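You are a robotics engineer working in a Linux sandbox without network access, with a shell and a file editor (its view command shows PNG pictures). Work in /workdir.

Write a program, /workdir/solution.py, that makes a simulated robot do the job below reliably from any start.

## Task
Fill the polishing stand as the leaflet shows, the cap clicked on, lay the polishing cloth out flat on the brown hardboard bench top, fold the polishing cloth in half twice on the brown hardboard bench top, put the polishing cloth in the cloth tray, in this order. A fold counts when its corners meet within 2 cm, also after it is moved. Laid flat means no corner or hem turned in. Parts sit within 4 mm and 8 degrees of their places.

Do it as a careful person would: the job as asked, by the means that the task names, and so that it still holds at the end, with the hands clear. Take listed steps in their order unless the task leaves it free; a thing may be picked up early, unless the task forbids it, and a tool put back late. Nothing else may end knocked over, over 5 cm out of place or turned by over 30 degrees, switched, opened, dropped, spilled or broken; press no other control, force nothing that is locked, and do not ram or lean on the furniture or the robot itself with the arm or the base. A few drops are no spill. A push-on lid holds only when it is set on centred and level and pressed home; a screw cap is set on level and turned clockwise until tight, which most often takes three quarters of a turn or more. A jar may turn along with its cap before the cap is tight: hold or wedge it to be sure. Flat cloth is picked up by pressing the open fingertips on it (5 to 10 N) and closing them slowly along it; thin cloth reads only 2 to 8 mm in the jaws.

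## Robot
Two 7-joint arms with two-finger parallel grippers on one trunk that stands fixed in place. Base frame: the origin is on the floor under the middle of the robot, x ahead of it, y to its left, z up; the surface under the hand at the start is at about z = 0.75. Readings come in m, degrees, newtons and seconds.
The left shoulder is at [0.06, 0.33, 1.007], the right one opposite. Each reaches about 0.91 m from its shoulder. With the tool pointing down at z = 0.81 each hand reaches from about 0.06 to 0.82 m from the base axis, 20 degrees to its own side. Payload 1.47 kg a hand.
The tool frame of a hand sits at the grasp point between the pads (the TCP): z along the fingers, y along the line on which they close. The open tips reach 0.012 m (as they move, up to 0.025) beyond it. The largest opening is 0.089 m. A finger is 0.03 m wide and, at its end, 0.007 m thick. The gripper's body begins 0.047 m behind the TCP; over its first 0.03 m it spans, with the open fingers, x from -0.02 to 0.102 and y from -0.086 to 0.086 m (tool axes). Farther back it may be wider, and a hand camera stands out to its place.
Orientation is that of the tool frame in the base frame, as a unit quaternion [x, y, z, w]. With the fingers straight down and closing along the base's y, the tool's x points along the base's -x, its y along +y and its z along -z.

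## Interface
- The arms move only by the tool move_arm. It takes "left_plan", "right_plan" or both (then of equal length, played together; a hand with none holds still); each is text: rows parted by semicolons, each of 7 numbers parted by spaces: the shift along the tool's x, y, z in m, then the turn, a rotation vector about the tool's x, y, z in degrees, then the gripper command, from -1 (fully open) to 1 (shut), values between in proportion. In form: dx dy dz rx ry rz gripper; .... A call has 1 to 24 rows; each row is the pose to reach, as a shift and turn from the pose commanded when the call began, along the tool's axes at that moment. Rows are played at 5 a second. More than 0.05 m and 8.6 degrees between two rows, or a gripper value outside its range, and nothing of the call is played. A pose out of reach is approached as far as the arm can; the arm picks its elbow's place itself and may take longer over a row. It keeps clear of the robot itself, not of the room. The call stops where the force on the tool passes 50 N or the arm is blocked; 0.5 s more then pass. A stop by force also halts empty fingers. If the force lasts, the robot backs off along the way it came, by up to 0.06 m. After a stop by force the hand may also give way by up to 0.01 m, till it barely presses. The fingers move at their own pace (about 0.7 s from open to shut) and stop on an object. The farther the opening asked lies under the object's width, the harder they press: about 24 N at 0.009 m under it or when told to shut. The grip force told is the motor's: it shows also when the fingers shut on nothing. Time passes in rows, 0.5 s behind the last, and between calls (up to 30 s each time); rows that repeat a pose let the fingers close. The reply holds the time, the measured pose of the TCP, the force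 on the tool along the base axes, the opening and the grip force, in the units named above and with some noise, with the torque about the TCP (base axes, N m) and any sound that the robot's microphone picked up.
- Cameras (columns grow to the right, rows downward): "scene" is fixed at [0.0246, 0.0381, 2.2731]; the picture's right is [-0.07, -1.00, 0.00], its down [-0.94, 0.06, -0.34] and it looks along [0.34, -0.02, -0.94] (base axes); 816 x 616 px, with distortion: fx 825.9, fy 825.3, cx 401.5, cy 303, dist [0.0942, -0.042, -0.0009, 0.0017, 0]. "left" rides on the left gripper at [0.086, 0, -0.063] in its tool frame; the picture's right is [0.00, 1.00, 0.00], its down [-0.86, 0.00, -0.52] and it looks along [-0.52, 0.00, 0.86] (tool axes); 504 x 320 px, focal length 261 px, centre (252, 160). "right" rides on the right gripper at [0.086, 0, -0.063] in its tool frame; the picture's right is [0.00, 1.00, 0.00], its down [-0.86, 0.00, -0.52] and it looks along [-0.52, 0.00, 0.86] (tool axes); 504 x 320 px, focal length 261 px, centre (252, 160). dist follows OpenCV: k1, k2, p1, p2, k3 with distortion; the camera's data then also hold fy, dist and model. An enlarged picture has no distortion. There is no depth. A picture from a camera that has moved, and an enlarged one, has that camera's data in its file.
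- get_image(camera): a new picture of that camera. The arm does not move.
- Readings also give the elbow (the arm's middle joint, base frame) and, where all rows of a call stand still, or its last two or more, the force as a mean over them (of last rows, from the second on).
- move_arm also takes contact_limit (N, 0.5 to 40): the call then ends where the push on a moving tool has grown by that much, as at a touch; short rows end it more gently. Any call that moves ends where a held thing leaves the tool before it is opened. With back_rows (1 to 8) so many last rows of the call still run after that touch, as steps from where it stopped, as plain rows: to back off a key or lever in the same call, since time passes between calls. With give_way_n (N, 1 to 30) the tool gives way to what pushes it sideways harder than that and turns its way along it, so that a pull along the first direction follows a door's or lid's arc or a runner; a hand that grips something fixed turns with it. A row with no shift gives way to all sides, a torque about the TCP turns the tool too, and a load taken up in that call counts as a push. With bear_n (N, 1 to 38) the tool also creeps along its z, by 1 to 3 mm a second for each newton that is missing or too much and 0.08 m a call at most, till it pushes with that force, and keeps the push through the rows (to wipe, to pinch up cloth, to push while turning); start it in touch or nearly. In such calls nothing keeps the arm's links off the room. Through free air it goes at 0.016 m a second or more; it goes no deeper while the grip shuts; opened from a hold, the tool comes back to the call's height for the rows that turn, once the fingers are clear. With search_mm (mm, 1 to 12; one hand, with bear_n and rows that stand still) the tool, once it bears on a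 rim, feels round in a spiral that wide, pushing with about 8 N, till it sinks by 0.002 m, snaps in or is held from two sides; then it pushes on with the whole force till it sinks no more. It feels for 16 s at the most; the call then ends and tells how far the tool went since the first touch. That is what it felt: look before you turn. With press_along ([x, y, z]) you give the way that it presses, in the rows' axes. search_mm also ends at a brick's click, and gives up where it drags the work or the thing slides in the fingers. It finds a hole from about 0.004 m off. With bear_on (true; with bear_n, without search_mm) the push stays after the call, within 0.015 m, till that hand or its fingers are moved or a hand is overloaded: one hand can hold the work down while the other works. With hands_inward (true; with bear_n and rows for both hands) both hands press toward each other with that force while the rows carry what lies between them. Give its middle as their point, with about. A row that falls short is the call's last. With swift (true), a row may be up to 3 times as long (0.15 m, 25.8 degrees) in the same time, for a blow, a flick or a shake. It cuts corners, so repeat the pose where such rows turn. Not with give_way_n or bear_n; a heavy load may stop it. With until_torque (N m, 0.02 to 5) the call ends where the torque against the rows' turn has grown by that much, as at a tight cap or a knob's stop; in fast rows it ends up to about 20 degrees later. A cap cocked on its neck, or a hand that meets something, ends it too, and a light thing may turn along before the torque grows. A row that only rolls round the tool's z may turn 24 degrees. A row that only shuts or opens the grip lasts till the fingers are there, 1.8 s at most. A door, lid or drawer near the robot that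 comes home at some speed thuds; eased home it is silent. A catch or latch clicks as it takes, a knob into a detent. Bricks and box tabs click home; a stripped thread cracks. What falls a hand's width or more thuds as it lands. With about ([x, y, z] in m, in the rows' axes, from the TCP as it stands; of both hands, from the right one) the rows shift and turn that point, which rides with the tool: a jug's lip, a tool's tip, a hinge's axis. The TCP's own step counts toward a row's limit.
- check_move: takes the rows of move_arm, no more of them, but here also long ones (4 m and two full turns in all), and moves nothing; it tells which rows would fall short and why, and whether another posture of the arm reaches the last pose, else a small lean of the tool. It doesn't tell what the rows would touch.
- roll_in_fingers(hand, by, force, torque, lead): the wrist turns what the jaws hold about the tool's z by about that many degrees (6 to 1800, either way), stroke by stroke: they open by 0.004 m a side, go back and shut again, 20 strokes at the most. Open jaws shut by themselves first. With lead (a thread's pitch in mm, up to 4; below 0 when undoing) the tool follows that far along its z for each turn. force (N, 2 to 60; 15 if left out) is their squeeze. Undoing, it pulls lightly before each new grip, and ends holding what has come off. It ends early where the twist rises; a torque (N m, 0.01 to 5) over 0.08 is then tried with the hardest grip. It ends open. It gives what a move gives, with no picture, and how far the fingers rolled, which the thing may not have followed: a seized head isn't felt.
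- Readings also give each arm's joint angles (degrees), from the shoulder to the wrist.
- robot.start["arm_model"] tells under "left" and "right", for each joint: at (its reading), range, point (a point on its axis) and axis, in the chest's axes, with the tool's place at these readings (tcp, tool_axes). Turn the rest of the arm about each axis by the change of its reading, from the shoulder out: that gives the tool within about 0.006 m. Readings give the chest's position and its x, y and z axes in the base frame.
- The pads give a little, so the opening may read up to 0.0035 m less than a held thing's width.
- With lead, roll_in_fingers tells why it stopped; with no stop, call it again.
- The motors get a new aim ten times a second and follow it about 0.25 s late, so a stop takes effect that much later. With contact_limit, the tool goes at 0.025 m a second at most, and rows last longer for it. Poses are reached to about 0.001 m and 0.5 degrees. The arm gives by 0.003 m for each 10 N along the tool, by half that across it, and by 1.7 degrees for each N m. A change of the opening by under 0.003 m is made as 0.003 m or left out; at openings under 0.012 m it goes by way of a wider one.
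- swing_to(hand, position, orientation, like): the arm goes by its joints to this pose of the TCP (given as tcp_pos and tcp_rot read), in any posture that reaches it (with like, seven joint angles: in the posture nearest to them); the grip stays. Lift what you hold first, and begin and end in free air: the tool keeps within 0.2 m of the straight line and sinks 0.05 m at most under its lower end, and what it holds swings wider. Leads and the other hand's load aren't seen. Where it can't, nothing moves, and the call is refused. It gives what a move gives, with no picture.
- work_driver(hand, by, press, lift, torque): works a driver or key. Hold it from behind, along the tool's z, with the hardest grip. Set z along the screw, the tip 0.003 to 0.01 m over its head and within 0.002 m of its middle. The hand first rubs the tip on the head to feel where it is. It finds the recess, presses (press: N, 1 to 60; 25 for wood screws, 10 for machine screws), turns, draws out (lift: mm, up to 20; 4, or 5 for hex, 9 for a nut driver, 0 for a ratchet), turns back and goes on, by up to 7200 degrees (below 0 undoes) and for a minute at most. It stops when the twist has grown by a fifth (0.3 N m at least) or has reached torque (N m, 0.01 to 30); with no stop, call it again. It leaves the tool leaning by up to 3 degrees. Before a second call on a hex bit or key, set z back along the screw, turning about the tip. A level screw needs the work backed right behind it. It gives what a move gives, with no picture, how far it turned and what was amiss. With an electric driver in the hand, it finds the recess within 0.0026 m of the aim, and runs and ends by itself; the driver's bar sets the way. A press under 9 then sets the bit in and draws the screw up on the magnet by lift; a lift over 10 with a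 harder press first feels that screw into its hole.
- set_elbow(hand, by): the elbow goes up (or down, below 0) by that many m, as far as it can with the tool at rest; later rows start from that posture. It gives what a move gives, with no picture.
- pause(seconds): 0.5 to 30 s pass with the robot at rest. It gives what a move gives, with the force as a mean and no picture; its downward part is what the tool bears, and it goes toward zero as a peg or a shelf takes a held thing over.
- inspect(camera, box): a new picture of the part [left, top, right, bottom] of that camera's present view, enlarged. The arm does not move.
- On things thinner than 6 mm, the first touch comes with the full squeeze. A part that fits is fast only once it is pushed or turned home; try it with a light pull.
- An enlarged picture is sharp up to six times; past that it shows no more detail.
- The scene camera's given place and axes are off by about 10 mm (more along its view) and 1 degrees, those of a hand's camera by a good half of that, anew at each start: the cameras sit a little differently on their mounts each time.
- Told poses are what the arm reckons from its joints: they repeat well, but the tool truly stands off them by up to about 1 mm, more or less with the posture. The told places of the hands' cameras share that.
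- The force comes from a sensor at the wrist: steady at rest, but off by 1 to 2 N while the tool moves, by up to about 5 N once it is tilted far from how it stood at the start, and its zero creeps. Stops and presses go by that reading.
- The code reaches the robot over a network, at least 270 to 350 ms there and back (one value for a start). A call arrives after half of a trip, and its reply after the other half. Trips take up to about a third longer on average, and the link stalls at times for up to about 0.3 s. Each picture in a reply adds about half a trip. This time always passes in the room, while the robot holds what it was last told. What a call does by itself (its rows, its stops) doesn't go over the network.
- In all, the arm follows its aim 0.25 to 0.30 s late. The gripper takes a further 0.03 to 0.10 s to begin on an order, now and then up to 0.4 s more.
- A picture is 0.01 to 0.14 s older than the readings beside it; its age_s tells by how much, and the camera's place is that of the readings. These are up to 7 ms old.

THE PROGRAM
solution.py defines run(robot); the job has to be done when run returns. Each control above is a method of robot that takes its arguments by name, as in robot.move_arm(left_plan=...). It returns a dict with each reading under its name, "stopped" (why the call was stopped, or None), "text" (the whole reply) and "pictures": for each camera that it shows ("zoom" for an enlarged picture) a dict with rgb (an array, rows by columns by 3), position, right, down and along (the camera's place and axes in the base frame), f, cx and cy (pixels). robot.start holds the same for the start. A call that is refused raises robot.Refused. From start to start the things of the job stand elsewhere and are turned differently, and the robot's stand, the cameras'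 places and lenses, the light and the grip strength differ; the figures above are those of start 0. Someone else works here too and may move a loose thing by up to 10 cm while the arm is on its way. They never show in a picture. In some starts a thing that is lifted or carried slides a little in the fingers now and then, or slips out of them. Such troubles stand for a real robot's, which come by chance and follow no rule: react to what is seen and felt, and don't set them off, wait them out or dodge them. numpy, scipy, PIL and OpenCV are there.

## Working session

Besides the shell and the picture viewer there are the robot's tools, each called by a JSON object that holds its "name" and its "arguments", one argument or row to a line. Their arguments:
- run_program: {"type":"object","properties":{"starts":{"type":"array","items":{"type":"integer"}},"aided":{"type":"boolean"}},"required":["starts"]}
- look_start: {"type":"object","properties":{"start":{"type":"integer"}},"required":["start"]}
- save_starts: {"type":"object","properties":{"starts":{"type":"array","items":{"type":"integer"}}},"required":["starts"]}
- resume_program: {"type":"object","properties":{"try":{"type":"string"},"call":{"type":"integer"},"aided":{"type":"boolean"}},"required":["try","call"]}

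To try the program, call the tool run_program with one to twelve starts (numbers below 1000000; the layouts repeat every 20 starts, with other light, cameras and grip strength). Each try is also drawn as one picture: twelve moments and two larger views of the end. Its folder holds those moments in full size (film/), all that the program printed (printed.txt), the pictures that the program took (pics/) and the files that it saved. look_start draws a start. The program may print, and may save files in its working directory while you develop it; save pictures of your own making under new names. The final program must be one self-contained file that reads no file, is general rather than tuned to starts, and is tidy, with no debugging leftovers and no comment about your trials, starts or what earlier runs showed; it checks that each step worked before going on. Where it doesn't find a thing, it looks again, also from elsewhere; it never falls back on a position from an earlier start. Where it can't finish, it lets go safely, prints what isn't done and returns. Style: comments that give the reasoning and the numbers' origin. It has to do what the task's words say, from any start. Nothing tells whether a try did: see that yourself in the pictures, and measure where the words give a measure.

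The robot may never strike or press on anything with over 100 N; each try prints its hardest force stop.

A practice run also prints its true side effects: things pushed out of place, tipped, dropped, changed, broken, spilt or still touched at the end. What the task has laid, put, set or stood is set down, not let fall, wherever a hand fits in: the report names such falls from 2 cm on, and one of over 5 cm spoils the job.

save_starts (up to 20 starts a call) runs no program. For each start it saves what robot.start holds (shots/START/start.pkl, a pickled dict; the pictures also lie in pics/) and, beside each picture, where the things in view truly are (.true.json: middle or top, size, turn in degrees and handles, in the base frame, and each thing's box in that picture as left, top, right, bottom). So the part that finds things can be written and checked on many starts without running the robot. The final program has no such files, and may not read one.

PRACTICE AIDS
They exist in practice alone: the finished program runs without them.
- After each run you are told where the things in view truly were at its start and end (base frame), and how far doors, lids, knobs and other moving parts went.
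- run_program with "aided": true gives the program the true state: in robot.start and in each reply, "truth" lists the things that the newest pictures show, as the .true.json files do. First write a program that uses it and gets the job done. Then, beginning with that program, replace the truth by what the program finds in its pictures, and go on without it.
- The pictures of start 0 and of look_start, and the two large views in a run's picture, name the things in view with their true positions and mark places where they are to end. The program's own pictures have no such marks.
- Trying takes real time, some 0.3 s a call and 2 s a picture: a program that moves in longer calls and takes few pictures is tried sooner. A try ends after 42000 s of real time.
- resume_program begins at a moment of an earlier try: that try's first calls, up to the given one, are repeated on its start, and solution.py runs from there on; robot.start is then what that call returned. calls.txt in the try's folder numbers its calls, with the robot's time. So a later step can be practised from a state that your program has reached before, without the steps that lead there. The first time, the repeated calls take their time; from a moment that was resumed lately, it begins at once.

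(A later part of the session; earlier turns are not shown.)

View /tmp/m.png

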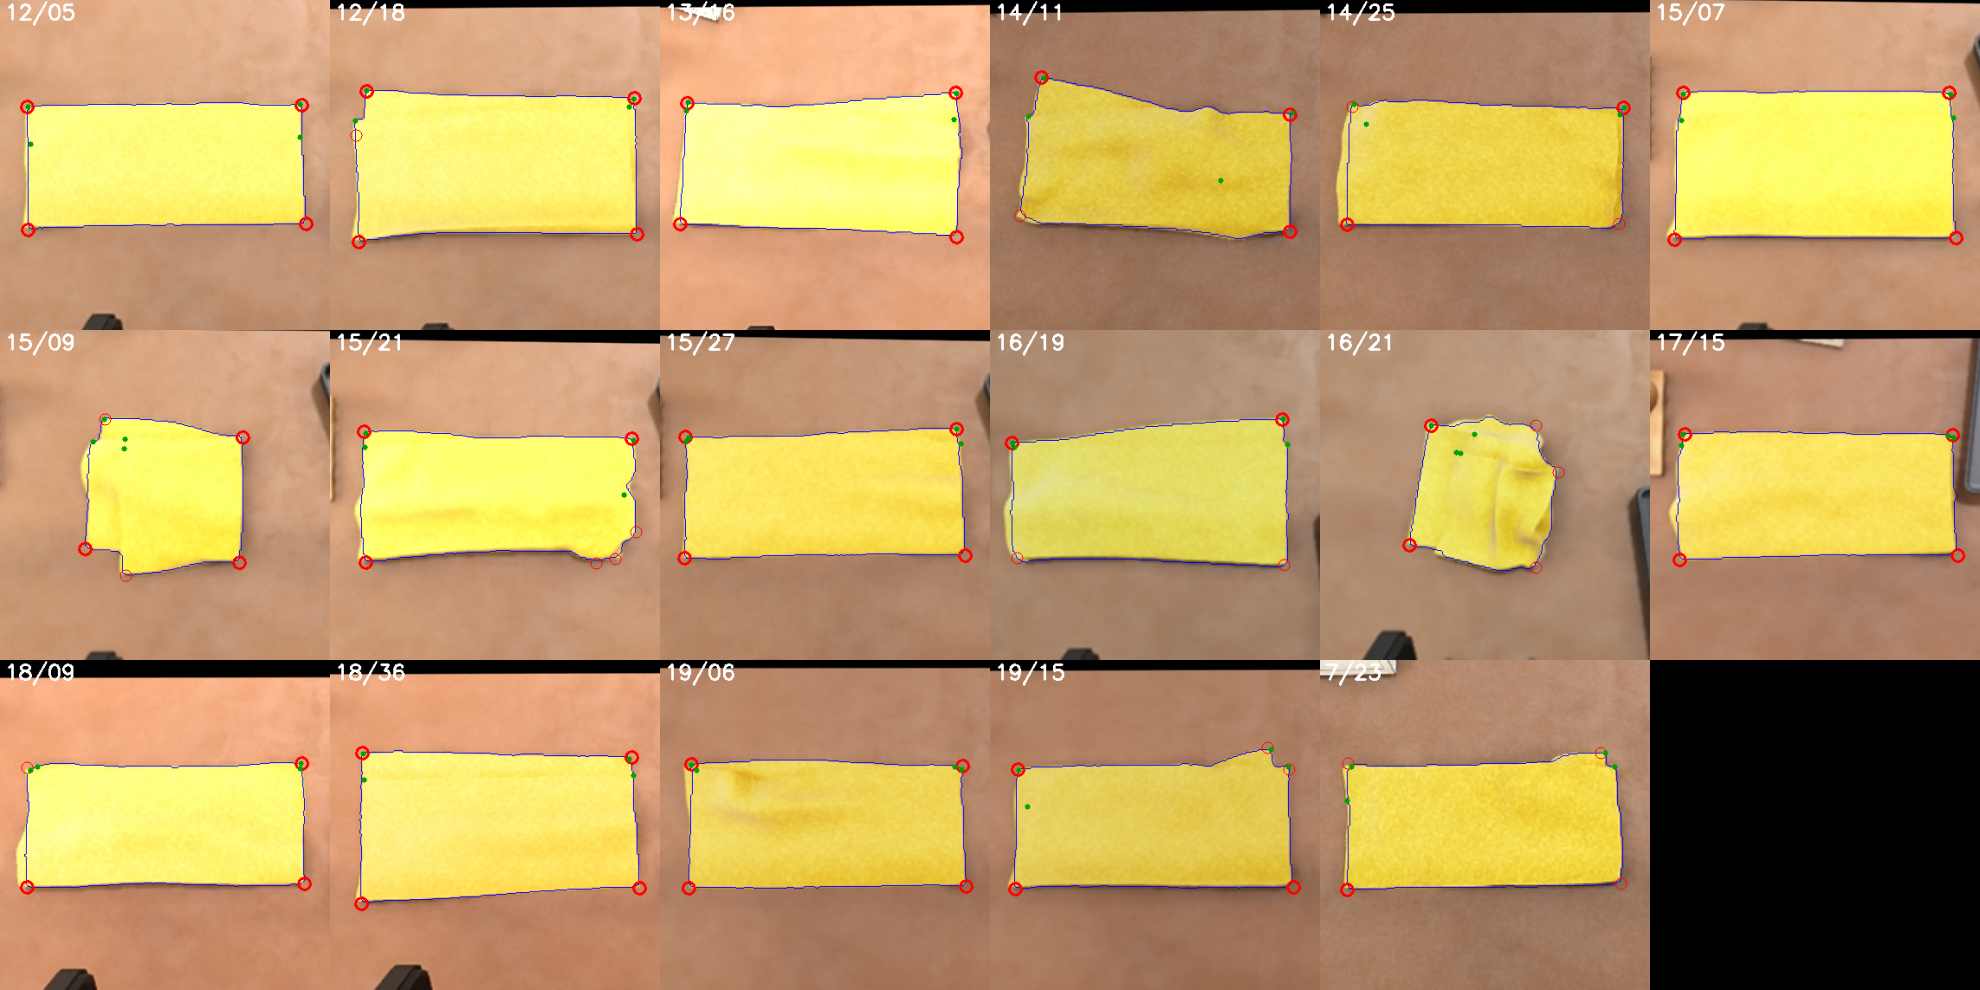

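```bash
cd /workdir && ls; grep -n "^def \|^    def \|\"\"\"" exp/c1.py exp/c2.py exp/e*.py exp/lib2.py exp/r[1-6].py | cut -c1-150 | head -70; ls runs | sed 's/_start.*//' | uniq -c | awk '{printf "%s(%s) ",$2,$1}'
```

```text
dev
exp
pics
runs
shots
solution.py
src
start0
v
exp/c1.py:2:def leaned(arm,tip,R):
exp/c1.py:8:def tip_of(arm): return arm.p+TIP*arm.R[:,2]
exp/c1.py:9:def left_of(u): return np.array([-u[1],u[0]])
exp/c1.py:10:def hand_points(p,R,w):
exp/c1.py:13:def hands_gap(spots,w=0.055):
exp/c1.py:17:    def __init__(s,rig,kit):
exp/c1.py:21:    def park(s,arm):
exp/c1.py:24:    def look(s,tag,xy=None):
exp/c1.py:40:    def pinch(s,spots,w=0.055,F=7):
exp/c1.py:55:    def move(s,paths,step=0.025):
exp/c1.py:60:    def stretch(s,most=0.34):
exp/c1.py:68:    def release(s,arms,w,mode):
exp/c1.py:75:    def spread(s,o,style,rel):
exp/c1.py:104:    def fold_mid(s,o,u,arms,sense,tilt,w=0.055):
exp/c1.py:117:    def fold_over(s,o,u,arms,tilt):
exp/c1.py:125:    def peek(s,tag):
exp/c1.py:128:    def lift_test(s,o,how):
exp/c1.py:137:def run(robot):
exp/c2.py:2:    def spread(s,o,style,rel,flip):
exp/c2.py:38:    def square(s):
exp/c2.py:42:    def pull(s,k,F):
exp/c2.py:50:    def fold(s,sp,d,h,end,rel,w,tilt=0):
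exp/c2.py:51:        """sp {arm:(xy,yaw)}; d drag direction; end: where the middle of the crease is to end"""
exp/c2.py:58:    def lay(s,sp,d,h,end,rel,tilt=0):
exp/c2.py:62:    def scoop(s,o,n,theta,deep,w=0.05):
exp/c2.py:77:def run(robot):
exp/e1.py:1:def rel_iron(s,outward):
exp/e1.py:8:def rel_air(s,outward):
exp/e1.py:13:def crease_air(s,toward):
exp/e1.py:15:def run(robot):
exp/e2.py:1:def tip(w): return 0.012+math.sqrt(0.055**2-(w/2-0.009)**2)-0.04204
exp/e2.py:2:def run(robot):
exp/e3.py:1:def tip(w): return 0.012+math.sqrt(0.055**2-(w/2-0.009)**2)-0.04204
exp/e3.py:2:def run(robot):
exp/e4.py:1:def run(robot):
exp/e5.py:2:def aim_pose(target,yaw,pitch,dist):
exp/e5.py:5:def run(robot):
exp/e5.py:8:    def shot(a,tag,box=None):
exp/e5.py:11:    def go(a,pose,tag):
exp/lib2.py:1:def left_of(u): return np.array([-u[1],u[0]])
exp/lib2.py:2:def spun(u,a): return turn(UP,a)[:2,:2]@u
exp/lib2.py:3:def hand_points(p,R,w):
exp/lib2.py:6:def hands_gap(poses,w=0.04):
exp/lib2.py:11:    def __init__(s,rig,n):
exp/lib2.py:17:    def ready(s):
exp/lib2.py:26:    def look(s,tag):
exp/lib2.py:38:    def snap(s,arm,tag):
exp/lib2.py:41:    def peek(s,arm,tag):
exp/lib2.py:44:    def move(s,paths,step=0.025,**k):
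exp/lib2.py:48:    def hover(s,spots,w):
exp/lib2.py:49:        """spots {arm:(xy,R)}"""
exp/lib2.py:59:    def land(s,spots,w,F):
exp/lib2.py:63:    def pinch(s,spots,w,F=7):
exp/lib2.py:70:    def drop(s,arms):
exp/lib2.py:72:    def stretch(s,most):
exp/lib2.py:81:    def release(s,arms,d,mode,w=0.04,h=0.005):
exp/r1.py:1:def run(robot):
exp/r2.py:1:def run(robot):
exp/r3.py:1:def run(robot):
exp/r4.py:1:def run(robot):
exp/r5.py:1:def pop_variant():
exp/r5.py:3:def rel(rig,tag,C0,arm):
exp/r5.py:7:def run(robot):
exp/r6.py:1:def pop_variant():
exp/r6.py:3:def rel(rig,tag,C0,arm):
exp/r6.py:8:def run(robot):
002(1) 003(1) 004(1) 005(4) 006(3) 007(10) 008(12) 009(12) 010(12) 011(12) 012(1) 013(1) 014(1) 015(1) 016(1) 017(1) 018(12) 019(1) 020(1) 021(1) 022(1) 023(1) 024(1) 025(1) 026(1) 027(1) 028(1) 029(1) 030(1) 031(1) 032(1) 033(1) 034(1) 035(1) 036(1) 037(1) 038(1) 039(12) 
```

```bash
cd /workdir && for r in runs/00[2-9]_* runs/01[0-7]_*; do [ -f $r/log.txt ] && echo "$r: $(grep -io 'fold[a-z0-9 ]\{0,14\}' $r/log.txt | sort | uniq -c | sort -rn | head -3 | tr '\n' ';' | tr -s ' ')"; done | grep -i "fold" | head -30
```

```text
runs/009_start1:  1 fold2 t; 1 fold1 t; 1 FOLD2 0;
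runs/009_start11:  1 fold2 t; 1 fold1 t; 1 FOLD2 1;
runs/009_start12:  1 fold2 t; 1 fold1 t; 1 FOLD2 1;
runs/009_start2:  1 fold2 t; 1 fold1 t; 1 FOLD2 0;
runs/010_start11:  1 fold2 t; 1 fold1 t; 1 FOLD two False swe;
runs/010_start2:  1 fold2 t; 1 fold1 t; 1 FOLD two False swe;
runs/010_start6:  1 fold2 t; 1 fold1 t; 1 FOLD two True air;
runs/010_start7:  1 fold2 t; 1 fold1 t; 1 FOLD two False swe;
runs/011_start15:  4 fold; 3 FOLD2 0; 2 fold angle 2 to 0 ;
runs/011_start2:  4 fold; 3 FOLD2 0; 2 fold angle 1 to 0 ;
runs/011_start4:  7 fold; 3 FOLD2 0; 1 fold angle ;
runs/011_start8:  2 fold; 1 fold angle 4 to ; 1 fold angle 30 to 1;
```

```bash
cd /workdir && sed -n '104,166p' exp/c1.py | cut -c1-260; grep -il "over" runs/008_*/log.txt runs/007_*/log.txt | head; grep -h -i -A3 "over" runs/008_*/log.txt | cut -c1-220 | head -30
```

```text
    def fold_mid(s,o,u,arms,sense,tilt,w=0.055):
        c,u,along,across=o.axes(u); v=left_of(u); L,R=s.L,s.R; z=s.z
        if len(arms)==2:
            if v@(L.shoulder-R.shoulder)<0: v=-v
            spots={L:(c+v*(across/2-0.025),heading(-v)),R:(c-v*(across/2-0.025),heading(v))}
        else:
            a=arms[0]; spots={a:(c,min((heading(v),heading(-v)),key=lambda y:abs(wrap(y-a.azimuth(c)))))}
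        if not s.pinch(spots,w): s.release(arms,0.05,'air'); return False
        d=u*sense; h=along/2; axis=at(left_of(d),0)
        s.move({a:[(at(xy,z+h+0.02),tool(yaw))] for a,(xy,yaw) in spots.items()},0.015)
        s.peek('hang')
        s.move({a:[(at(xy+d*x,z+y),turn(axis,tilt*t)@tool(yaw)) for x,y,t in((-0.09,h+0.02,0),(-0.08,h,0),(-0.04,h-0.03,0.2),(h-0.09,0.03,1),(h-0.07,0.012,1))] for a,(xy,yaw) in spots.items()},0.015)
        s.release(arms,0.02,'air'); return True
    def fold_over(s,o,u,arms,tilt):
        c,u,along,across=o.axes(u); v=left_of(u); L,R=s.L,s.R; z=s.z; e=c-u*(along/2-0.017)
        if len(arms)==2: spots={L:(e+v*(across/2-0.036),heading(u)),R:(e-v*(across/2-0.036),heading(u))}
        else: spots={arms[0]:(e,heading(u))}
        if not s.pinch(spots,0.05): s.release(arms,0.05,'air'); return False
        reach=along-0.03; axis=at(v,0); sg={L:-1,R:1}
        s.move({a:[(at(xy+u*reach*(1-math.cos(t))/2+(v*sg[a]*0.0 if len(arms)==2 else 0),z+0.012+0.36*along*math.sin(t)),turn(axis,tilt*t/math.pi)@tool(yaw)) for t in np.linspace(0.25,math.pi,9)] for a,(xy,yaw) in spots.items()},0.015)
        s.release(arms,0.04,'air'); return True
    def peek(s,tag):
        r=s.rig.robot.get_image(camera='scene'); c=truth(r,'polishing cloth')
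        if c: log('  ',tag,(np.array(c[0]['own_corners'])-at(s.site,0.75)).round(3).tolist())
    def lift_test(s,o,how):
        c,u,along,across=o.axes(np.array([0,1.0])); R=s.R
        xy=c if how=='centre' else c+u*(along/2-0.04)*how
        if not s.pinch({R:(xy,heading(u)-90)},0.06): s.release([R],0.05,'air'); return
        s.move({R:[(at(xy,s.z+0.17),R.R)]},0.015); s.peek('carried')
        if how=='centre':
            s.move({R:[(at(xy,s.z+0.01),R.R)]},0.015); s.release([R],0.06,'press')
        else:
            d=u*how; s.move({R:[(at(xy+d*x,s.z+y),R.R) for x,y in((-0.12,0.14),(-0.11,0.11),(-0.02,0.03),(0,0.01))]},0.015); s.release([R],0.05,'air')
def run(robot):
    import traceback
    n=start_no(robot); robot=record(robot); rig=Rig(robot); L,R=rig.left,rig.right
    try:
        rig.swing(R,np.array([0.35,-0.35,1.10]),tool(0,0))
        kit=Kit(rig)
        try: kit.fill()
        except Trouble: log(traceback.format_exc())
        log('ASSEMBLED',rig.reply['clock'],'call',robot.n)
        rig.go(L,at(L.p,0.95)); rig.unwind(L)
        c=Cloth(rig,kit); c.park(L); V=[]
        for yaw,pitch,d in ((-40,10,0.38),(0,30,0.36),(30,45,0.36),(30,15,0.36),(70,30,0.36),(110,15,0.38)):
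            rig.travel(R,*aimed_pose(at(c.site+[0,-0.1],c.z),yaw,pitch,d),OPEN,0.95); V.append(rig.look(R))
        R.mount,z,ok=fit_mount(V,c.z); log('right',R.mount,z,ok)
        k=[0,1,2,4,5,6,7,8,9,10,11,12].index(n)
        style=('edge','diag')[k%2]; rel=('air','press')[k//2%2]; log('VARIANT',k,style,rel)
        for it in range(4):
            o=c.look('spread%d'%it)
            if o.area>0.085 or it==3 or not c.spread(o,style,rel): break
        if o.area>0.075:
            f1=k%3; log('FOLD1',f1)
            c.fold_over(o,np.array([1.0,0]),[L,R],30) if f1==2 else c.fold_mid(o,np.array([1.0,0]),[L,R],-1,(0,40)[f1])
            o=c.look('fold1'); f2=k//3%2; log('FOLD2',f2)
            c.fold_mid(o,np.array([0,1.0]),[R],-1,30) if f2==0 else c.fold_over(o,np.array([0,1.0]),[R],30)
            o=c.look('fold2'); how=('centre',-1)[k//6]; log('LIFT',how)
            c.lift_test(o,how); c.look('moved')
    except Exception:
        log(traceback.format_exc())
    log('end',rig.reply['clock'],time.process_time())
    dump('rec',REC)
runs/008_start0/log.txt
runs/008_start1/log.txt
runs/008_start15/log.txt
runs/008_start17/log.txt
runs/008_start2/log.txt
runs/008_start3/log.txt
runs/008_start4/log.txt
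runs/008_start5/log.txt
runs/008_start6/log.txt
runs/008_start7/log.txt
  inserted stopped in row 11 (left hand): the force on the tool changed by as much as was asked; the commanded pose now lies on the row's line, as far along as the tool got over 0.0004 [0.5 0.8 0.7] [-0.4328  0.7705  0.3
  refit brown bar 0.77 [0.6164 0.4347 0.763 ] [-0.4947  1.6018  4.6188]
== white bar 0 78.8
  room 0.0271
--
  inserted stopped in row 11 (left hand): the force on the tool changed by as much as was asked; the commanded pose now lies on the row's line, as far along as the tool got over -0.0007 [0.7 0.5 0.7] [ 0.3612  0.3112 -0.
  refit white bar 0.82 [0.6166 0.3917 0.7591] [-0.2324  1.081   0.7911]
== green bar 0 103.8
  room 0.0452
--
  inserted stopped in row 11 (left hand): the force on the tool changed by as much as was asked; the commanded pose now lies on the row's line, as far along as the tool got over -0.0003 [ 0.6 -0.2  0.6] [ 0.3976  0.2625 
  refit green bar 0.82 [0.6168 0.3492 0.7612] [0.424  0.7241 2.7981]
== blue bar 0 133.1
  room 0.0327
--
  inserted stopped in row 11 (left hand): the force on the tool changed by as much as was asked; the commanded pose now lies on the row's line, as far along as the tool got over -0.0005 [1.  0.1 0.5] [-0.4653  0.2567 -0.
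  refit blue bar 0.83 [0.6157 0.3045 0.7592] [-0.881  -1.7814  0.8558]
== felt wheel 0 162.9
  room 0.0207
--
  inserted stopped in row 14 (left hand): the force on the tool changed by as much as was asked; the commanded pose now lies on the row's line, as far along as the tool got over -0.0004 [0.2 0.  0.9] [-0.169  -0.6607 -0.
  refit felt wheel 0.89 [0.5509 0.4218 0.7584] [ 0.3908 -1.1827  0.0551]
== felt wheel 0 190.1
  room 0.0274
--
  inserted stopped in row 5 (left hand): the force on the tool changed by as much as was asked; the commanded pose now lies on the row's line, as far along as the tool got over 0.0280 [-0.1  0.1 -0.3] [ 0.0485  0.3434 27
   STOP call 107 stopped in row 3 (left hand): it sank and bears again, or is held from two sides; the commanded pose is now the measured one
  searched stopped in row 3 (left hand): it sank and bears again, or is held from two sides; the commanded pose is now the measured one the left tool went since the first touch: [-0.0025, -0.0007, -0.0288]
chest position: [-0.0002, -0.0001, 1.007]
--
```

```bash
cd /workdir && ls && wc -l src/* && ls exp dev | head -100
```

```text
dev
exp
pics
runs
shots
solution.py
src
start0
v
   441 src/10_motion.py
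   302 src/20_camera.py
   276 src/30_shapes.py
    63 src/35_bench.py
   242 src/40_kit.py
   452 src/42_fill.py
   143 src/50_outline.py
   176 src/60_hands.py
   199 src/70_cloth.py
   257 src/72_flatten.py
   107 src/74_fold.py
    87 src/76_stow.py
    61 src/90_run.py
  2806 total
dev:
build.py
debug.py
ed.py
fake.py
fake2.py
hs.sh
kin.py
last.sh
lastn.sh
layouts.pkl
load.py
looks.py
mont.py
pick.py
queue.txt
res.sh
rp.py
seq.py
short.sh
src_bak_0800
state
state.py
t_cal.py
t_col.py
t_ears.py
t_fallen.py
t_fold.py
t_geo.py
t_geo2.py
t_grip.py
t_hold.py
t_ov.py
t_pairs.py
t_parts.py
t_reach.py
t_room.py
t_x.py
tops.sh

exp:
a1.py
c1.py
c2.py
e1.py
e2.py
e3.py
e4.py
e5.py
lib1.py
lib2.py
lib3.py
lib4.py
r1.py
r2.py
r3.py
r4.py
r5.py
r6.py
r7.py
w1.py
w2.py
```

```bash
cd /workdir && cat src/10_motion.py src/60_hands.py
```

```text
import copy
import itertools
import math
import re
from functools import cached_property

import cv2
import numpy as np
from scipy import ndimage, optimize, spatial
from scipy.spatial.transform import Rotation

# ----------------------------------------------------------------------------
# Motion
# ----------------------------------------------------------------------------

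OPEN = 0.089            # largest opening of a gripper, m
FINGER_HALF = 0.015     # half a finger's width
ROW_STEP = 0.048        # just under the 0.05 m that a row may travel
ROW_TURN = 8.3          # just under the 8.6 degrees that a row may turn
MAX_ROWS = 24
CAMERA_LEAN = 31.1      # a hand camera looks this many degrees off the fingers
STRAIGHT = 40           # with the elbow bent by fewer degrees the arm is as good as straight
SHORT = "an arm fell short"
X, Y = np.eye(2)
UP = np.array([0.0, 0.0, 1.0])


class Trouble(Exception):
    """A step did not work; the message says which."""


def tip_reach(opening):
    """How far the fingertips stand beyond the TCP.

    The fingers ride on 0.055 m links, which gives the 0.012 m (open) to
    0.025 m that the robot's description states.
    """
    return math.sqrt(0.055 ** 2 - (opening / 2 - 0.009) ** 2) - 0.030


def finger_boxes(opening):
    """The fingers as boxes (low, high) in the tool frame, measured from a side view.

    A finger is 0.007 m thick over its last 0.011 m and 0.012 m up to 0.04 m
    from its tip; above that its links flare outward.
    """
    tip, half, boxes = tip_reach(opening), opening / 2, []
    for low, high, inner, outer in ((0.0, 0.011, 0.0, 0.007), (0.011, 0.040, 0.0, 0.012),
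                                    (0.040, 0.047, -0.004, 0.021), (0.047, 0.054, -0.008, 0.033),
                                    (0.054, 0.075, -0.008, 0.048)):
        for side in (-1, 1):
            y = sorted((side * (half + inner), side * (half + outer)))
            boxes.append(([-0.016, y[0], tip - high], [0.016, y[1], tip - low]))
    return boxes


def hand_boxes(opening):
    """Fingers with their links, palm, camera and wrist as boxes, from the description and side views."""
    links = min(opening / 2 + 0.048, 0.086)
    return finger_boxes(opening) + [([-0.022, -links, -0.11], [0.022, links, -0.05]),
                                    ([-0.02, -0.05, -0.077], [0.05, 0.05, -0.047]),
                                    ([0.05, -0.045, -0.115], [0.105, 0.045, -0.047]),
                                    ([-0.05, -0.055, -0.25], [0.055, 0.055, -0.077])]


def clearance(boxes, p, R, points):
    """The least distance from boxes that ride with the tool to points in the room."""
    local = (points - p) @ R
    local = local[np.abs(local[:, :2]).max(axis=1) < 0.14]
    if not len(local):
        return 0.03
    return min(np.linalg.norm(np.maximum(np.maximum(low - local, local - high), 0), axis=1).min()
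               for low, high in boxes)


def lowest(boxes, p, R):
    """The height of the lowest corner of boxes that ride with the tool."""
    return p[2] + min(np.minimum(R[2] * low, R[2] * high).sum() for low, high in boxes)


def box_corners(low, high):
    return np.array(list(itertools.product(*zip(low, high))), float)


def wrap(angle, period=360.0):
    """The equivalent of an angle in degrees that lies nearest to zero."""
    return (angle + period / 2) % period - period / 2


def heading(v):
    return math.degrees(math.atan2(v[1], v[0]))


def direction(angle):
    return np.array([math.cos(math.radians(angle)), math.sin(math.radians(angle))])


def left_of(v):
    return np.array([-v[1], v[0]])


def spun(v, angle):
    return v[0] * direction(angle) + v[1] * direction(angle + 90)


def at(xy, z):
    return np.array([xy[0], xy[1], z], float)


def unit(v):
    return np.asarray(v, float) / max(np.linalg.norm(v), 1e-12)


def turn(axis, degrees):
    return Rotation.from_rotvec(unit(axis) * math.radians(degrees)).as_matrix()


def tool(yaw, pitch=0.0, roll=0.0):
    """Tool axes with the fingers down and the camera on the side `yaw`.

    A positive pitch swings the fingertips toward the camera's side, so that
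    the camera looks straight down at CAMERA_LEAN; roll swings them along y.
    """
    c, s = direction(yaw)
    down = np.array([[c, s, 0.0], [s, -c, 0.0], [0.0, 0.0, -1.0]])
    return down @ turn([0, 1, 0], pitch) @ turn([1, 0, 0], roll)


def frame(p, R=None):
    T = np.eye(4)
    T[:3, 3] = p
    if R is not None:
        T[:3, :3] = R
    return T


def split(T):
    return T[:3, 3], T[:3, :3]


def moved(T, points):
    return np.asarray(points, float) @ T[:3, :3].T + T[:3, 3]


def rotvec(matrix):
    return np.degrees(Rotation.from_matrix(matrix).as_rotvec())


class Arm:
    """What is known of one arm: its last readings and its kinematics."""

    def __init__(self, name, model, chest):
        self.name = name
        self.model = model
        self.chest = chest
        self.shoulder = (chest + model["point"][0])[:2]
        self.limits = np.array(model["range"])
        self.grip = OPEN                   # the opening last asked for
        self.mount = np.zeros(6)           # correction of the camera's told pose
        self.bench = None                  # the bench's colour in this camera

    def read(self, reply):
        key = self.name + "_"
        if key + "tcp_pos" not in reply:
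            return
        self.p = np.array(reply[key + "tcp_pos"], float)
        self.R = Rotation.from_quat(reply[key + "tcp_rot"]).as_matrix()
        self.force = np.array(reply[key + "wrist_force"], float)
        self.width = float(reply[key + "width"])
        self.joints = np.array(reply[key + "joint angles"], float)

    @property
    def pose(self):
        return frame(self.p, self.R)

    @property
    def tip(self):
        return self.p + tip_reach(self.width) * self.R[:, 2]

    def azimuth(self, xy):
        return heading(np.asarray(xy)[:2] - self.shoulder)

    def twist(self, p, R):
        """How far the camera's side is turned from the outward direction; the last joint ends near 180."""
        return wrap(heading(R[:, 0]) - self.azimuth(p))

    def reaches(self, p, R):
        return abs(self.twist(p, R)) < 150 and self.posture(p, R) is not None

    def drawn_in(self, p, R):
        """A place on the way, drawn toward the shoulder if need be: high up the arm reaches less far."""
        out = at(p[:2] - self.shoulder, 0)
        while np.linalg.norm(out) > 0.5 and not self.bends(at(self.shoulder, p[2]) + out, R):
            out -= 0.01 * unit(out)
        return at(self.shoulder, p[2]) + out if np.linalg.norm(out) > 0.5 else p

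    def bends(self, p, R):
        """Whether a pose is reached with some bend left in the elbow."""
        q = self.posture(p, R)
        return q is not None and q[3] > STRAIGHT

    def leaning(self, tip, R, opening=0.0, most=60):
        """The pose that brings the fingertips to `tip`, leaning from R no more than reach calls for."""
        axis = at(direction(self.azimuth(tip) - 90), 0)
        sense = 1 if np.linalg.norm(tip[:2] - self.shoulder) > 0.4 else -1
        for lean in range(0, most + 1, 3):
            axes = turn(axis, sense * lean) @ R
            p = tip - tip_reach(opening) * axes[:, 2]
            if self.bends(p, axes):
                break
        return p, axes

    def spheres(self, p, R, opening):
        """Middles and radii of spheres that cover the arm and hand at a pose; None if it is out of reach."""
        q = self.posture(p, R)
        if q is None:
            return None
        _, _, points, axes = self.forward(q)
        shoulder, elbow, wrist = points[1], points[3], points[4]
        forearm = wrist + axes[4] * ((elbow - wrist) @ axes[4])
        hand = moved(frame(p, R), [[0, 0, -0.25], [0, 0, -0.07], [0.05, 0, -0.09], [0.086, 0, -0.07],
                                   [0, opening / 2 + 0.02, -0.045], [0, -opening / 2 - 0.02, -0.045],
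                                   [0, opening / 2, 0], [0, -opening / 2, 0]])
        links = ((shoulder, elbow, 0.07), (forearm, wrist, 0.055), (wrist, hand[0], 0.055), (hand[0], hand[1], 0.047),
                 (hand[2], hand[3], 0.033), (hand[4], hand[5], 0.028), (hand[6], hand[7], 0.019))
        return np.concatenate([np.c_[np.linspace(a, b, 8), np.full(8, radius)] for a, b, radius in links])

    def passes(self, p, R, points):
        """Whether a pose is in reach with the arm's links clear of some points."""
        if not self.reaches(p, R):
            return False
        links = self.spheres(p, R, OPEN)[:24]
        return (spatial.distance.cdist(links[:, :3], points[::7]) - links[:, 3:]).min(initial=1.0) > 0.015

    def route(self, p, R, spacing=0.09, least=1):
        """Poses on the way to a goal that neither wind up the wrist nor graze the shoulder."""
        twists = self.twist(self.p, self.R), self.twist(p, R)
        leans = [turn(UP, -heading(axes[:, 0])) @ axes for axes in (self.R, R)]
        lean = Rotation.from_matrix(leans[0].T @ leans[1]).as_rotvec()
        # Six degrees of turn count like 0.01 m of way.
        turning = abs(twists[1] - twists[0]) + np.degrees(np.linalg.norm(lean))
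        count = max(least, math.ceil(max(np.linalg.norm(p - self.p), turning / 600) / spacing))
        nearest = min(0.24, *(np.linalg.norm(end[:2] - self.shoulder) for end in (self.p, p)))
        poses = []
        for s in np.arange(1, count + 1) / count:
            place = self.p + s * (p - self.p)
            out = place[:2] - self.shoulder
            place[:2] = self.shoulder + unit(out) * max(np.linalg.norm(out), nearest)
            yaw = self.azimuth(place) + twists[0] + s * (twists[1] - twists[0])
            poses.append((place, turn(UP, yaw) @ leans[0] @ Rotation.from_rotvec(s * lean).as_matrix()))
        return poses

    def forward(self, joints):
        """Tool place and axes, and each joint's point and axis, at these angles."""
        R, t, points, axes = np.eye(3), np.zeros(3), [], []
        for q, q0, point, axis in zip(joints, self.model["at"], self.model["point"], self.model["axis"]):
            points.append(R @ point + t + self.chest)
            axes.append(R @ unit(axis))
            step = turn(axis, q - q0)
            t = t + R @ (point - step @ point)
            R = R @ step
        return (R @ self.model["tcp"] + t + self.chest, R @ np.array(self.model["tool_axes"]).T,
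                np.array(points), np.array(axes))

    def posture(self, p, R):
        """Joint angles for a pose with the elbow above the arm's plane, or None."""
        sense = np.sign(self.model["axis"][0][2])
        azimuth = self.azimuth(p)
        q = np.array([sense * azimuth, 5.0, 0.0, 100.0, 0.0, 75.0,
                      sense * wrap(azimuth - heading(R[:, 0] + 1e-3 * R[:, 2]))])
        free = [0, 1, 3, 4, 5, 6]
        for _ in range(60):
            place, axes_now, points, axes = self.forward(q)
            error = np.r_[p - place, 0.3 * np.radians(rotvec(R @ axes_now.T))]
            if np.linalg.norm(error) < 1e-3:
                inside = np.all((q > self.limits[:, 0] + 3) & (q < self.limits[:, 1] - 3))
                return q if inside else None
            J = np.vstack([np.cross(axes, place - points).T, 0.3 * axes.T])[:, free]
            step = np.degrees(np.linalg.solve(J.T @ J + 1e-4 * np.eye(6), J.T @ error))
            q[free] += step / max(1.0, np.abs(step).max() / 20)
        return None


class Rig:
    """The robot, with moves given as poses in the base frame."""

    def __init__(self, robot):
        self.robot = robot
        start = robot.start
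        chest = np.array(start["chest position"], float)
        self.left = Arm("left", start["arm_model"]["left"], chest)
        self.right = Arm("right", start["arm_model"]["right"], chest)
        self.arms = (self.left, self.right)
        self.snapped = False               # whether something has been heard to snap home
        self.note(start)

    def note(self, reply):
        self.reply = reply
        self.snapped |= "snap" in str(reply.get("heard"))
        for arm in self.arms:
            arm.read(reply)
        return reply

    def other(self, arm):
        return self.right if arm is self.left else self.left

    def play(self, plans, **options):
        """Play {arm: [(place, axes, opening), ...]} row by row.

        Returns why it stopped, if it did, and the number of rows behind it.
        """
        count = len(next(iter(plans.values())))
        for first in range(0, count, MAX_ROWS):
            texts, done = {}, min(first + MAX_ROWS, count)
            for arm, rows in plans.items():
                texts[arm.name + "_plan"] = "; ".join(
                    " ".join("%.5f" % x for x in (*arm.R.T @ (p - arm.p), *rotvec(arm.R.T @ R), 1 - 2 * opening / OPEN))
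                    for p, R, opening in rows[first:done])
            try:
                stop = self.note(self.robot.move_arm(**texts, **options))["stopped"]
            except self.robot.Refused:
                return SHORT, first
            # A hand that bears on something finds its own height.
            astray = max(np.linalg.norm((rows[done - 1][0] - arm.p)[:2 if "bear_n" in options else 3])
                         for arm, rows in plans.items())
            if not stop and astray > 0.012:
                log("   SHORT %.3f" % astray, [l for l in self.reply["text"].split("\n") if "row" in l])  #D
                stop = SHORT
            row = re.search(r"row (\d+)", self.reply["text"]) if stop else None
            done = min(first + int(row.group(1)), done) if row else done
            for arm, rows in plans.items():
                arm.grip = rows[done - 1][2]
            if stop:
                return stop, done
        return None, count

    def rows(self, paths, step):
        """Cut {arm: [(place, axes, opening), ...]} into rows, the arms in step; None keeps what went before."""
        last = {arm: (arm.p, arm.R, arm.grip) for arm in paths}
        plans = {arm: [] for arm in paths}
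        for k in range(max(len(path) for path in paths.values())):
            goal, rows = {}, 1
            for arm, path in paths.items():
                point = path[k] if k < len(path) else (None, None, None)
                goal[arm] = [old if new is None else new for old, new in zip(last[arm], point)]
                rows = max(rows, math.ceil(np.linalg.norm(goal[arm][0] - last[arm][0]) / min(step, ROW_STEP) - 1e-6),
                           math.ceil(np.linalg.norm(rotvec(last[arm][1].T @ goal[arm][1])) / (ROW_TURN - 1)))
            for arm in paths:
                (p0, R0, w0), (p1, R1, w1) = last[arm], goal[arm]
                swing = Rotation.from_matrix(R0.T @ R1).as_rotvec()
                for s in np.arange(1, rows + 1) / rows:
                    plans[arm].append((p0 + s * (p1 - p0), R0 @ Rotation.from_rotvec(s * swing).as_matrix(),
                                       w0 + s * (w1 - w0)))
                last[arm] = goal[arm]
        return plans

    def follow(self, paths, step=0.04, onward=False, **options):
        """Move along paths; returns why that ended early, if it did.

        `step` is the length of a row, so five times it is the speed. An arm that
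        has fallen behind is sent on from where it is. Cloth that settles in the
        fingers stops the robot as if it had lost its load; `onward` goes on after that too.
        """
        for _ in range(5):
            plans = self.rows(paths, step)
            stop, done = self.play(plans, **options)
            if not (stop == SHORT or onward and "left the tool" in (stop or "")):
                break
            paths = {arm: rows[min(done, len(rows) - 1):] for arm, rows in plans.items()}
        return stop

    def stay(self, arms, rows, **options):
        return self.follow({arm: [(None, None, None)] * rows for arm in arms}, **options)

    def go(self, arm, p=None, R=None, width=None, step=0.04, **options):
        return self.follow({arm: [(p, R, width)]}, step, **options)

    def travel(self, goals, height=0.0, step=0.04):
        """Rise to `height` if lower, cross over and come down to {arm: (place, axes, opening)}.

        Returns what went amiss, if anything.
        """
        count = max(len(arm.route(p, R)) for arm, (p, R, _) in goals.items())
        paths = {}
        for arm, (p, R, width) in goals.items():
            top = max(height, min(arm.p[2], p[2]))
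            paths[arm] = [(arm.drawn_in(at(place, max(place[2], top)), axes), axes, width if k else None)
                          for k, (place, axes) in enumerate([(arm.p, arm.R)] + arm.route(p, R, least=count))]
            paths[arm].append((p, None, None))
        stop = self.follow(paths, step)
        # Where an arm lags or has been loaded, a second, short move takes up the rest.
        if not stop and any(np.linalg.norm(arm.p - goal[0]) > 0.002 for arm, goal in goals.items()):
            stop = self.follow({arm: [goal] for arm, goal in goals.items()}, step)
        return stop

    def set_grip(self, arm, width, rows=1, **options):
        widths = np.linspace(arm.grip, width, rows + 1)[1:]
        return self.follow({arm: [(None, None, w) for w in widths]}, **options)

    def swing(self, arm, p, R):
        """Go by the joints into the plain elbow-up posture; False if the robot refuses."""
        like = arm.posture(p, R)
        if like is None:
            return False
        try:
            self.note(self.robot.swing_to(hand=arm.name, position=[float(x) for x in p],
                                          orientation=[float(x) for x in Rotation.from_matrix(R).as_quat()],
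                                          like=[float(x) for x in like]))
        except self.robot.Refused:
            return False
        return True

    def unwind(self, arm):
        """Rows let the elbow wander; once it is far round, swing back to the plain posture up high."""
        if abs(arm.joints[2]) > 75 or abs(arm.joints[4]) > 120:
            xy = arm.shoulder + [0.36, 0.0]
            self.travel({arm: (at(xy, 1.08), arm.R, None)}, 1.08)
            self.swing(arm, at(xy, 1.09), tool(0))

    def park(self, arm):
        """Hold a hand high up before its shoulder, out of the other's way."""
        p = at(arm.shoulder * [1, 1.35] + [0.32, 0.0], 1.08)
        if self.travel({arm: (p, tool(0), OPEN)}, p[2], ROW_STEP):
            self.swing(arm, p, tool(0))

    def views_from(self, arm, poses, height):
        views = []
        for p, R in poses:
            self.travel({arm: (p, R, OPEN)}, height, ROW_STEP)
            views.append(self.look(arm))
        return views

    def pause(self, seconds=0.5):
        self.note(self.robot.pause(seconds=seconds))

    def look(self, arm):
        picture = self.robot.get_image(camera=arm.name)["pictures"][arm.name]
        view = View(picture, arm.mount, arm.width, arm.bench)
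        if arm.bench is None:
            arm.bench = view.bench
        return view
# ----------------------------------------------------------------------------
# Two hands on the cloth
# ----------------------------------------------------------------------------

PRESS = 7.0             # N on the open fingertips for a pinch: the middle of what the task advises
SLIDE = 3.0             # N on shut fingertips to slide the cloth: it clings to them far more than to the bench
ONE_LAYER = 0.0012      # a pinch of one layer reads 2 to 3 mm, an empty one 0
CROSSING = 0.14         # fingertips over the bench on the way: above the capped bottle
POISED = 0.075          # and before they go down: above a heap of cloth


class Stance:
    """Both hands' places as figures that can be blended without the hands crossing.

    middle: between the fingertips; height: their lowest edge's over the bench;
    angle: the turn of the line from right to left, 0 when they are side by side;
    half: half their distance; yaws and pitches: of the left and the right tool, the yaws not wrapped.
    """

    def __init__(self, middle, height, angle, half, yaws, pitches=(0.0, 0.0)):
        self.middle, self.height, self.angle, self.half = np.array(middle, float), height, angle, half
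        self.yaws, self.pitches = np.array(yaws, float), np.array(pitches, float)

    @classmethod
    def on(cls, left, right, yaws=(0.0, 0.0)):
        return cls((left + right) / 2, 0.0, wrap(heading(left - right) - 90), np.linalg.norm(left - right) / 2, yaws)

    def but(self, **changes):
        return Stance(**{**vars(self), **changes})

    def turned(self, by, middle):
        return self.but(middle=middle, angle=self.angle + by, yaws=self.yaws + by)

    def toward(self, other, share):
        return Stance(**{name: value + share * (vars(other)[name] - value) for name, value in vars(self).items()})

    @property
    def spots(self):
        return [self.middle + side * self.half * direction(self.angle + 90) for side in (1, -1)]


def blended(stances, count=4):
    return [a.toward(b, (k + 1) / count) for a, b in zip(stances, stances[1:]) for k in range(count)]


class Hands:
    """The moves that all work on the cloth is made of."""

    def __init__(self, rig, bench, obstacles):
        self.rig, self.bench, self.z = rig, bench, bench.z
        self.arms = rig.arms
        self.obstacles = obstacles

    def poses(self, stance, opening=0.0):
        heights = self.z + stance.height + FINGER_HALF * np.abs(np.sin(np.radians(stance.pitches)))
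        return {arm: arm.leaning(at(xy, z), tool(yaw, pitch), opening)
                for arm, xy, z, yaw, pitch in zip(self.arms, stance.spots, heights, stance.yaws, stance.pitches)}

    def room(self, p, R, opening):
        return clearance(hand_boxes(opening), p, R, self.obstacles)

    def pitch_for(self, arm, xy, yaw, opening, pitches=(0, 6, -6, 12, -12, 18, -18)):
        """The first pitch with which a hand can press both fingertips on a spot, or None.

        Only pitch keeps the two tips level, so no other lean will do for a pinch.
        """
        across = direction(yaw + 90) * (opening / 2 + 0.007)
        if abs(yaw - arm.azimuth(xy)) > 150 or self.bench.margin([xy + across, xy - across]) < 0.008:
            return None
        for pitch in pitches:
            R = tool(yaw, pitch)
            p = at(xy, self.z) - tip_reach(opening) * R[:, 2]
            if min(self.room(p, R, opening), self.room(p + 0.03 * UP, R, opening)) > 0.006 and arm.bends(p, R):
                return pitch
        return None

    def allows(self, stances, opening=0.0):
        """Whether the hands can take these stances, clear of each other and of all that stands about."""
        if any(abs(yaw - arm.azimuth(xy)) > 152 for stance in stances
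               for arm, xy, yaw in zip(self.arms, stance.spots, stance.yaws)):
            return False
        for stance in stances:
            poses = self.poses(stance, opening)
            left, right = [arm.spheres(p, R, opening) for arm, (p, R) in poses.items()]
            if left is None or right is None or any(self.room(p, R, opening) < 0.004 for p, R in poses.values()):
                return False
            if (spatial.distance.cdist(left[:, :3], right[:, :3]) - left[:, 3:] - right[:, 3]).min() < 0.012:
                return False
        return True

    def approach(self, grip):
        """The way from side by side to just over a grip; the hands turn before they close in."""
        wide = grip.but(height=CROSSING, half=max(grip.half, 0.13))
        return blended([Stance(grip.middle, 0.25, 0.0, 0.15, (0, 0)), wide], 3) + [
            grip.but(height=CROSSING - 0.02), grip.but(height=POISED)]

    def can_take(self, grip, opening=0.0):
        return self.allows([grip] + self.approach(grip)[::-1], opening)

    def glide(self, stances, step=0.03, opening=None):
        ways = [self.poses(stance, opening or 0.0) for stance in stances]
        return self.rig.follow({arm: [(*poses[arm], opening) for poses in ways] for arm in self.arms}, step, onward=True)

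    def shift(self, moves, step=0.015, **options):
        """Move {arm: [(shift, opening), ...]} from where the hands are, without turning."""
        return self.rig.follow({arm: [(arm.p + shift, None, opening) for shift, opening in way]
                                for arm, way in moves.items()}, step, onward=True, **options)

    def land(self, spots, force):
        """Bring the fingertips down on {arm: xy} and let them bear; False if they meet something hard first."""
        moves = {}
        for arm, xy in spots.items():
            sink = lowest(finger_boxes(arm.width), arm.p, arm.R) - self.z - 0.012
            # The last 0.01 m go along the fingers.
            moves[arm] = [(at(xy - arm.tip[:2] + 0.01 * arm.R[:2, 2] / arm.R[2, 2], -sink), None)]
        stop = self.shift(moves, 0.01)
        if stop or any(np.linalg.norm(arm.force) > 12 for arm in spots):
            log("   no landing", stop, *[arm.force for arm in spots])  #D
            return False
        self.rig.stay(spots, 6, onward=True, bear_n=force)
        return True

    def slide(self, stances, step=0.014):
        """Move bearing fingertips through stances; where a hand leans, its lowest edge keeps its height."""
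        fingers, ways = finger_boxes(0.0), [self.poses(stance) for stance in stances]
        paths = {}
        for arm in self.arms:
            level = lowest(fingers, arm.p, arm.R)
            paths[arm] = [(at(p, level - lowest(fingers, at(p, 0), R)), R, None) for p, R in (way[arm] for way in ways)]
        return self.rig.follow(paths, step, onward=True, bear_n=SLIDE)

    def pinch(self, spots):
        """Press the open fingertips on {arm: xy} and close them slowly; returns the hands that hold cloth."""
        if not self.land(spots, PRESS):
            return []
        log("   landed", *["%s h %.1f F %.0f" % (a.name[0], 1000 * (a.tip[2] - self.z), a.force[2]) for a in spots])  #D
        self.rig.follow({arm: [(None, None, opening) for opening in np.linspace(arm.grip, 0, 7)[1:]] for arm in spots},
                        onward=True, bear_n=PRESS)
        log("   pinch", *["%s w %.1f" % (a.name[0], a.width * 1000) for a in spots])  #D
        return [arm for arm in spots if arm.width > ONE_LAYER]

    def hold(self, least=ONE_LAYER):
        return all(arm.width > least for arm in self.arms)

    def unpinch(self, opening):
        """Undo a pinch: open again while pressing, which draws the pleat out."""
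        if self.land({arm: arm.tip[:2] for arm in self.arms}, SLIDE):
            self.rig.follow({arm: [(None, None, w) for w in np.linspace(arm.grip, opening, 7)[1:]] for arm in self.arms},
                            onward=True, bear_n=PRESS)
        self.withdraw(self.arms, opening)

    def withdraw(self, arms, opening=None):
        """Open, if asked to, and draw the fingers out upward."""
        if opening is not None and any(arm.grip < opening - 0.003 for arm in arms):
            self.shift({arm: [(0.003 * UP, (arm.grip + opening) / 2)] + [(0.004 * UP, opening)] * 2 for arm in arms})
        paths = {}
        for arm in arms:
            back = arm.p - 0.03 * arm.R[:, 2]
            paths[arm] = [(back, None, None), (arm.drawn_in(back + 0.05 * UP, arm.R), None, None)]
        self.rig.follow(paths, 0.02, onward=True)

    def stretch(self, most):
        """Draw the hands apart until the cloth between them is taut; returns half their distance."""
        left, right = self.arms
        apart = unit(at(left.p - right.p, 0))
        for _ in range(4):
            gap, pull = np.linalg.norm(left.tip - right.tip), (right.force - left.force) @ apart / 2
            # The wrists' force readings are good to about a newton.
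            if gap > most - 0.002 or pull > 1.25:
                break
            self.shift({left: [(apart * (most - gap) / 2, None)], right: [(apart * (gap - most) / 2, None)]},
                       0.004, contact_limit=1.5)
        gap, pull = np.linalg.norm(left.tip - right.tip), (right.force - left.force) @ apart / 2
        log("   taut at %.0f pull %.1f w %.1f %.1f" % (1000 * gap, pull, 1000 * left.width, 1000 * right.width))  #D
        # Each newton of pull has stretched cloth and arms by about a millimetre.
        return (gap - 0.001 * max(pull, 0)) / 2
```

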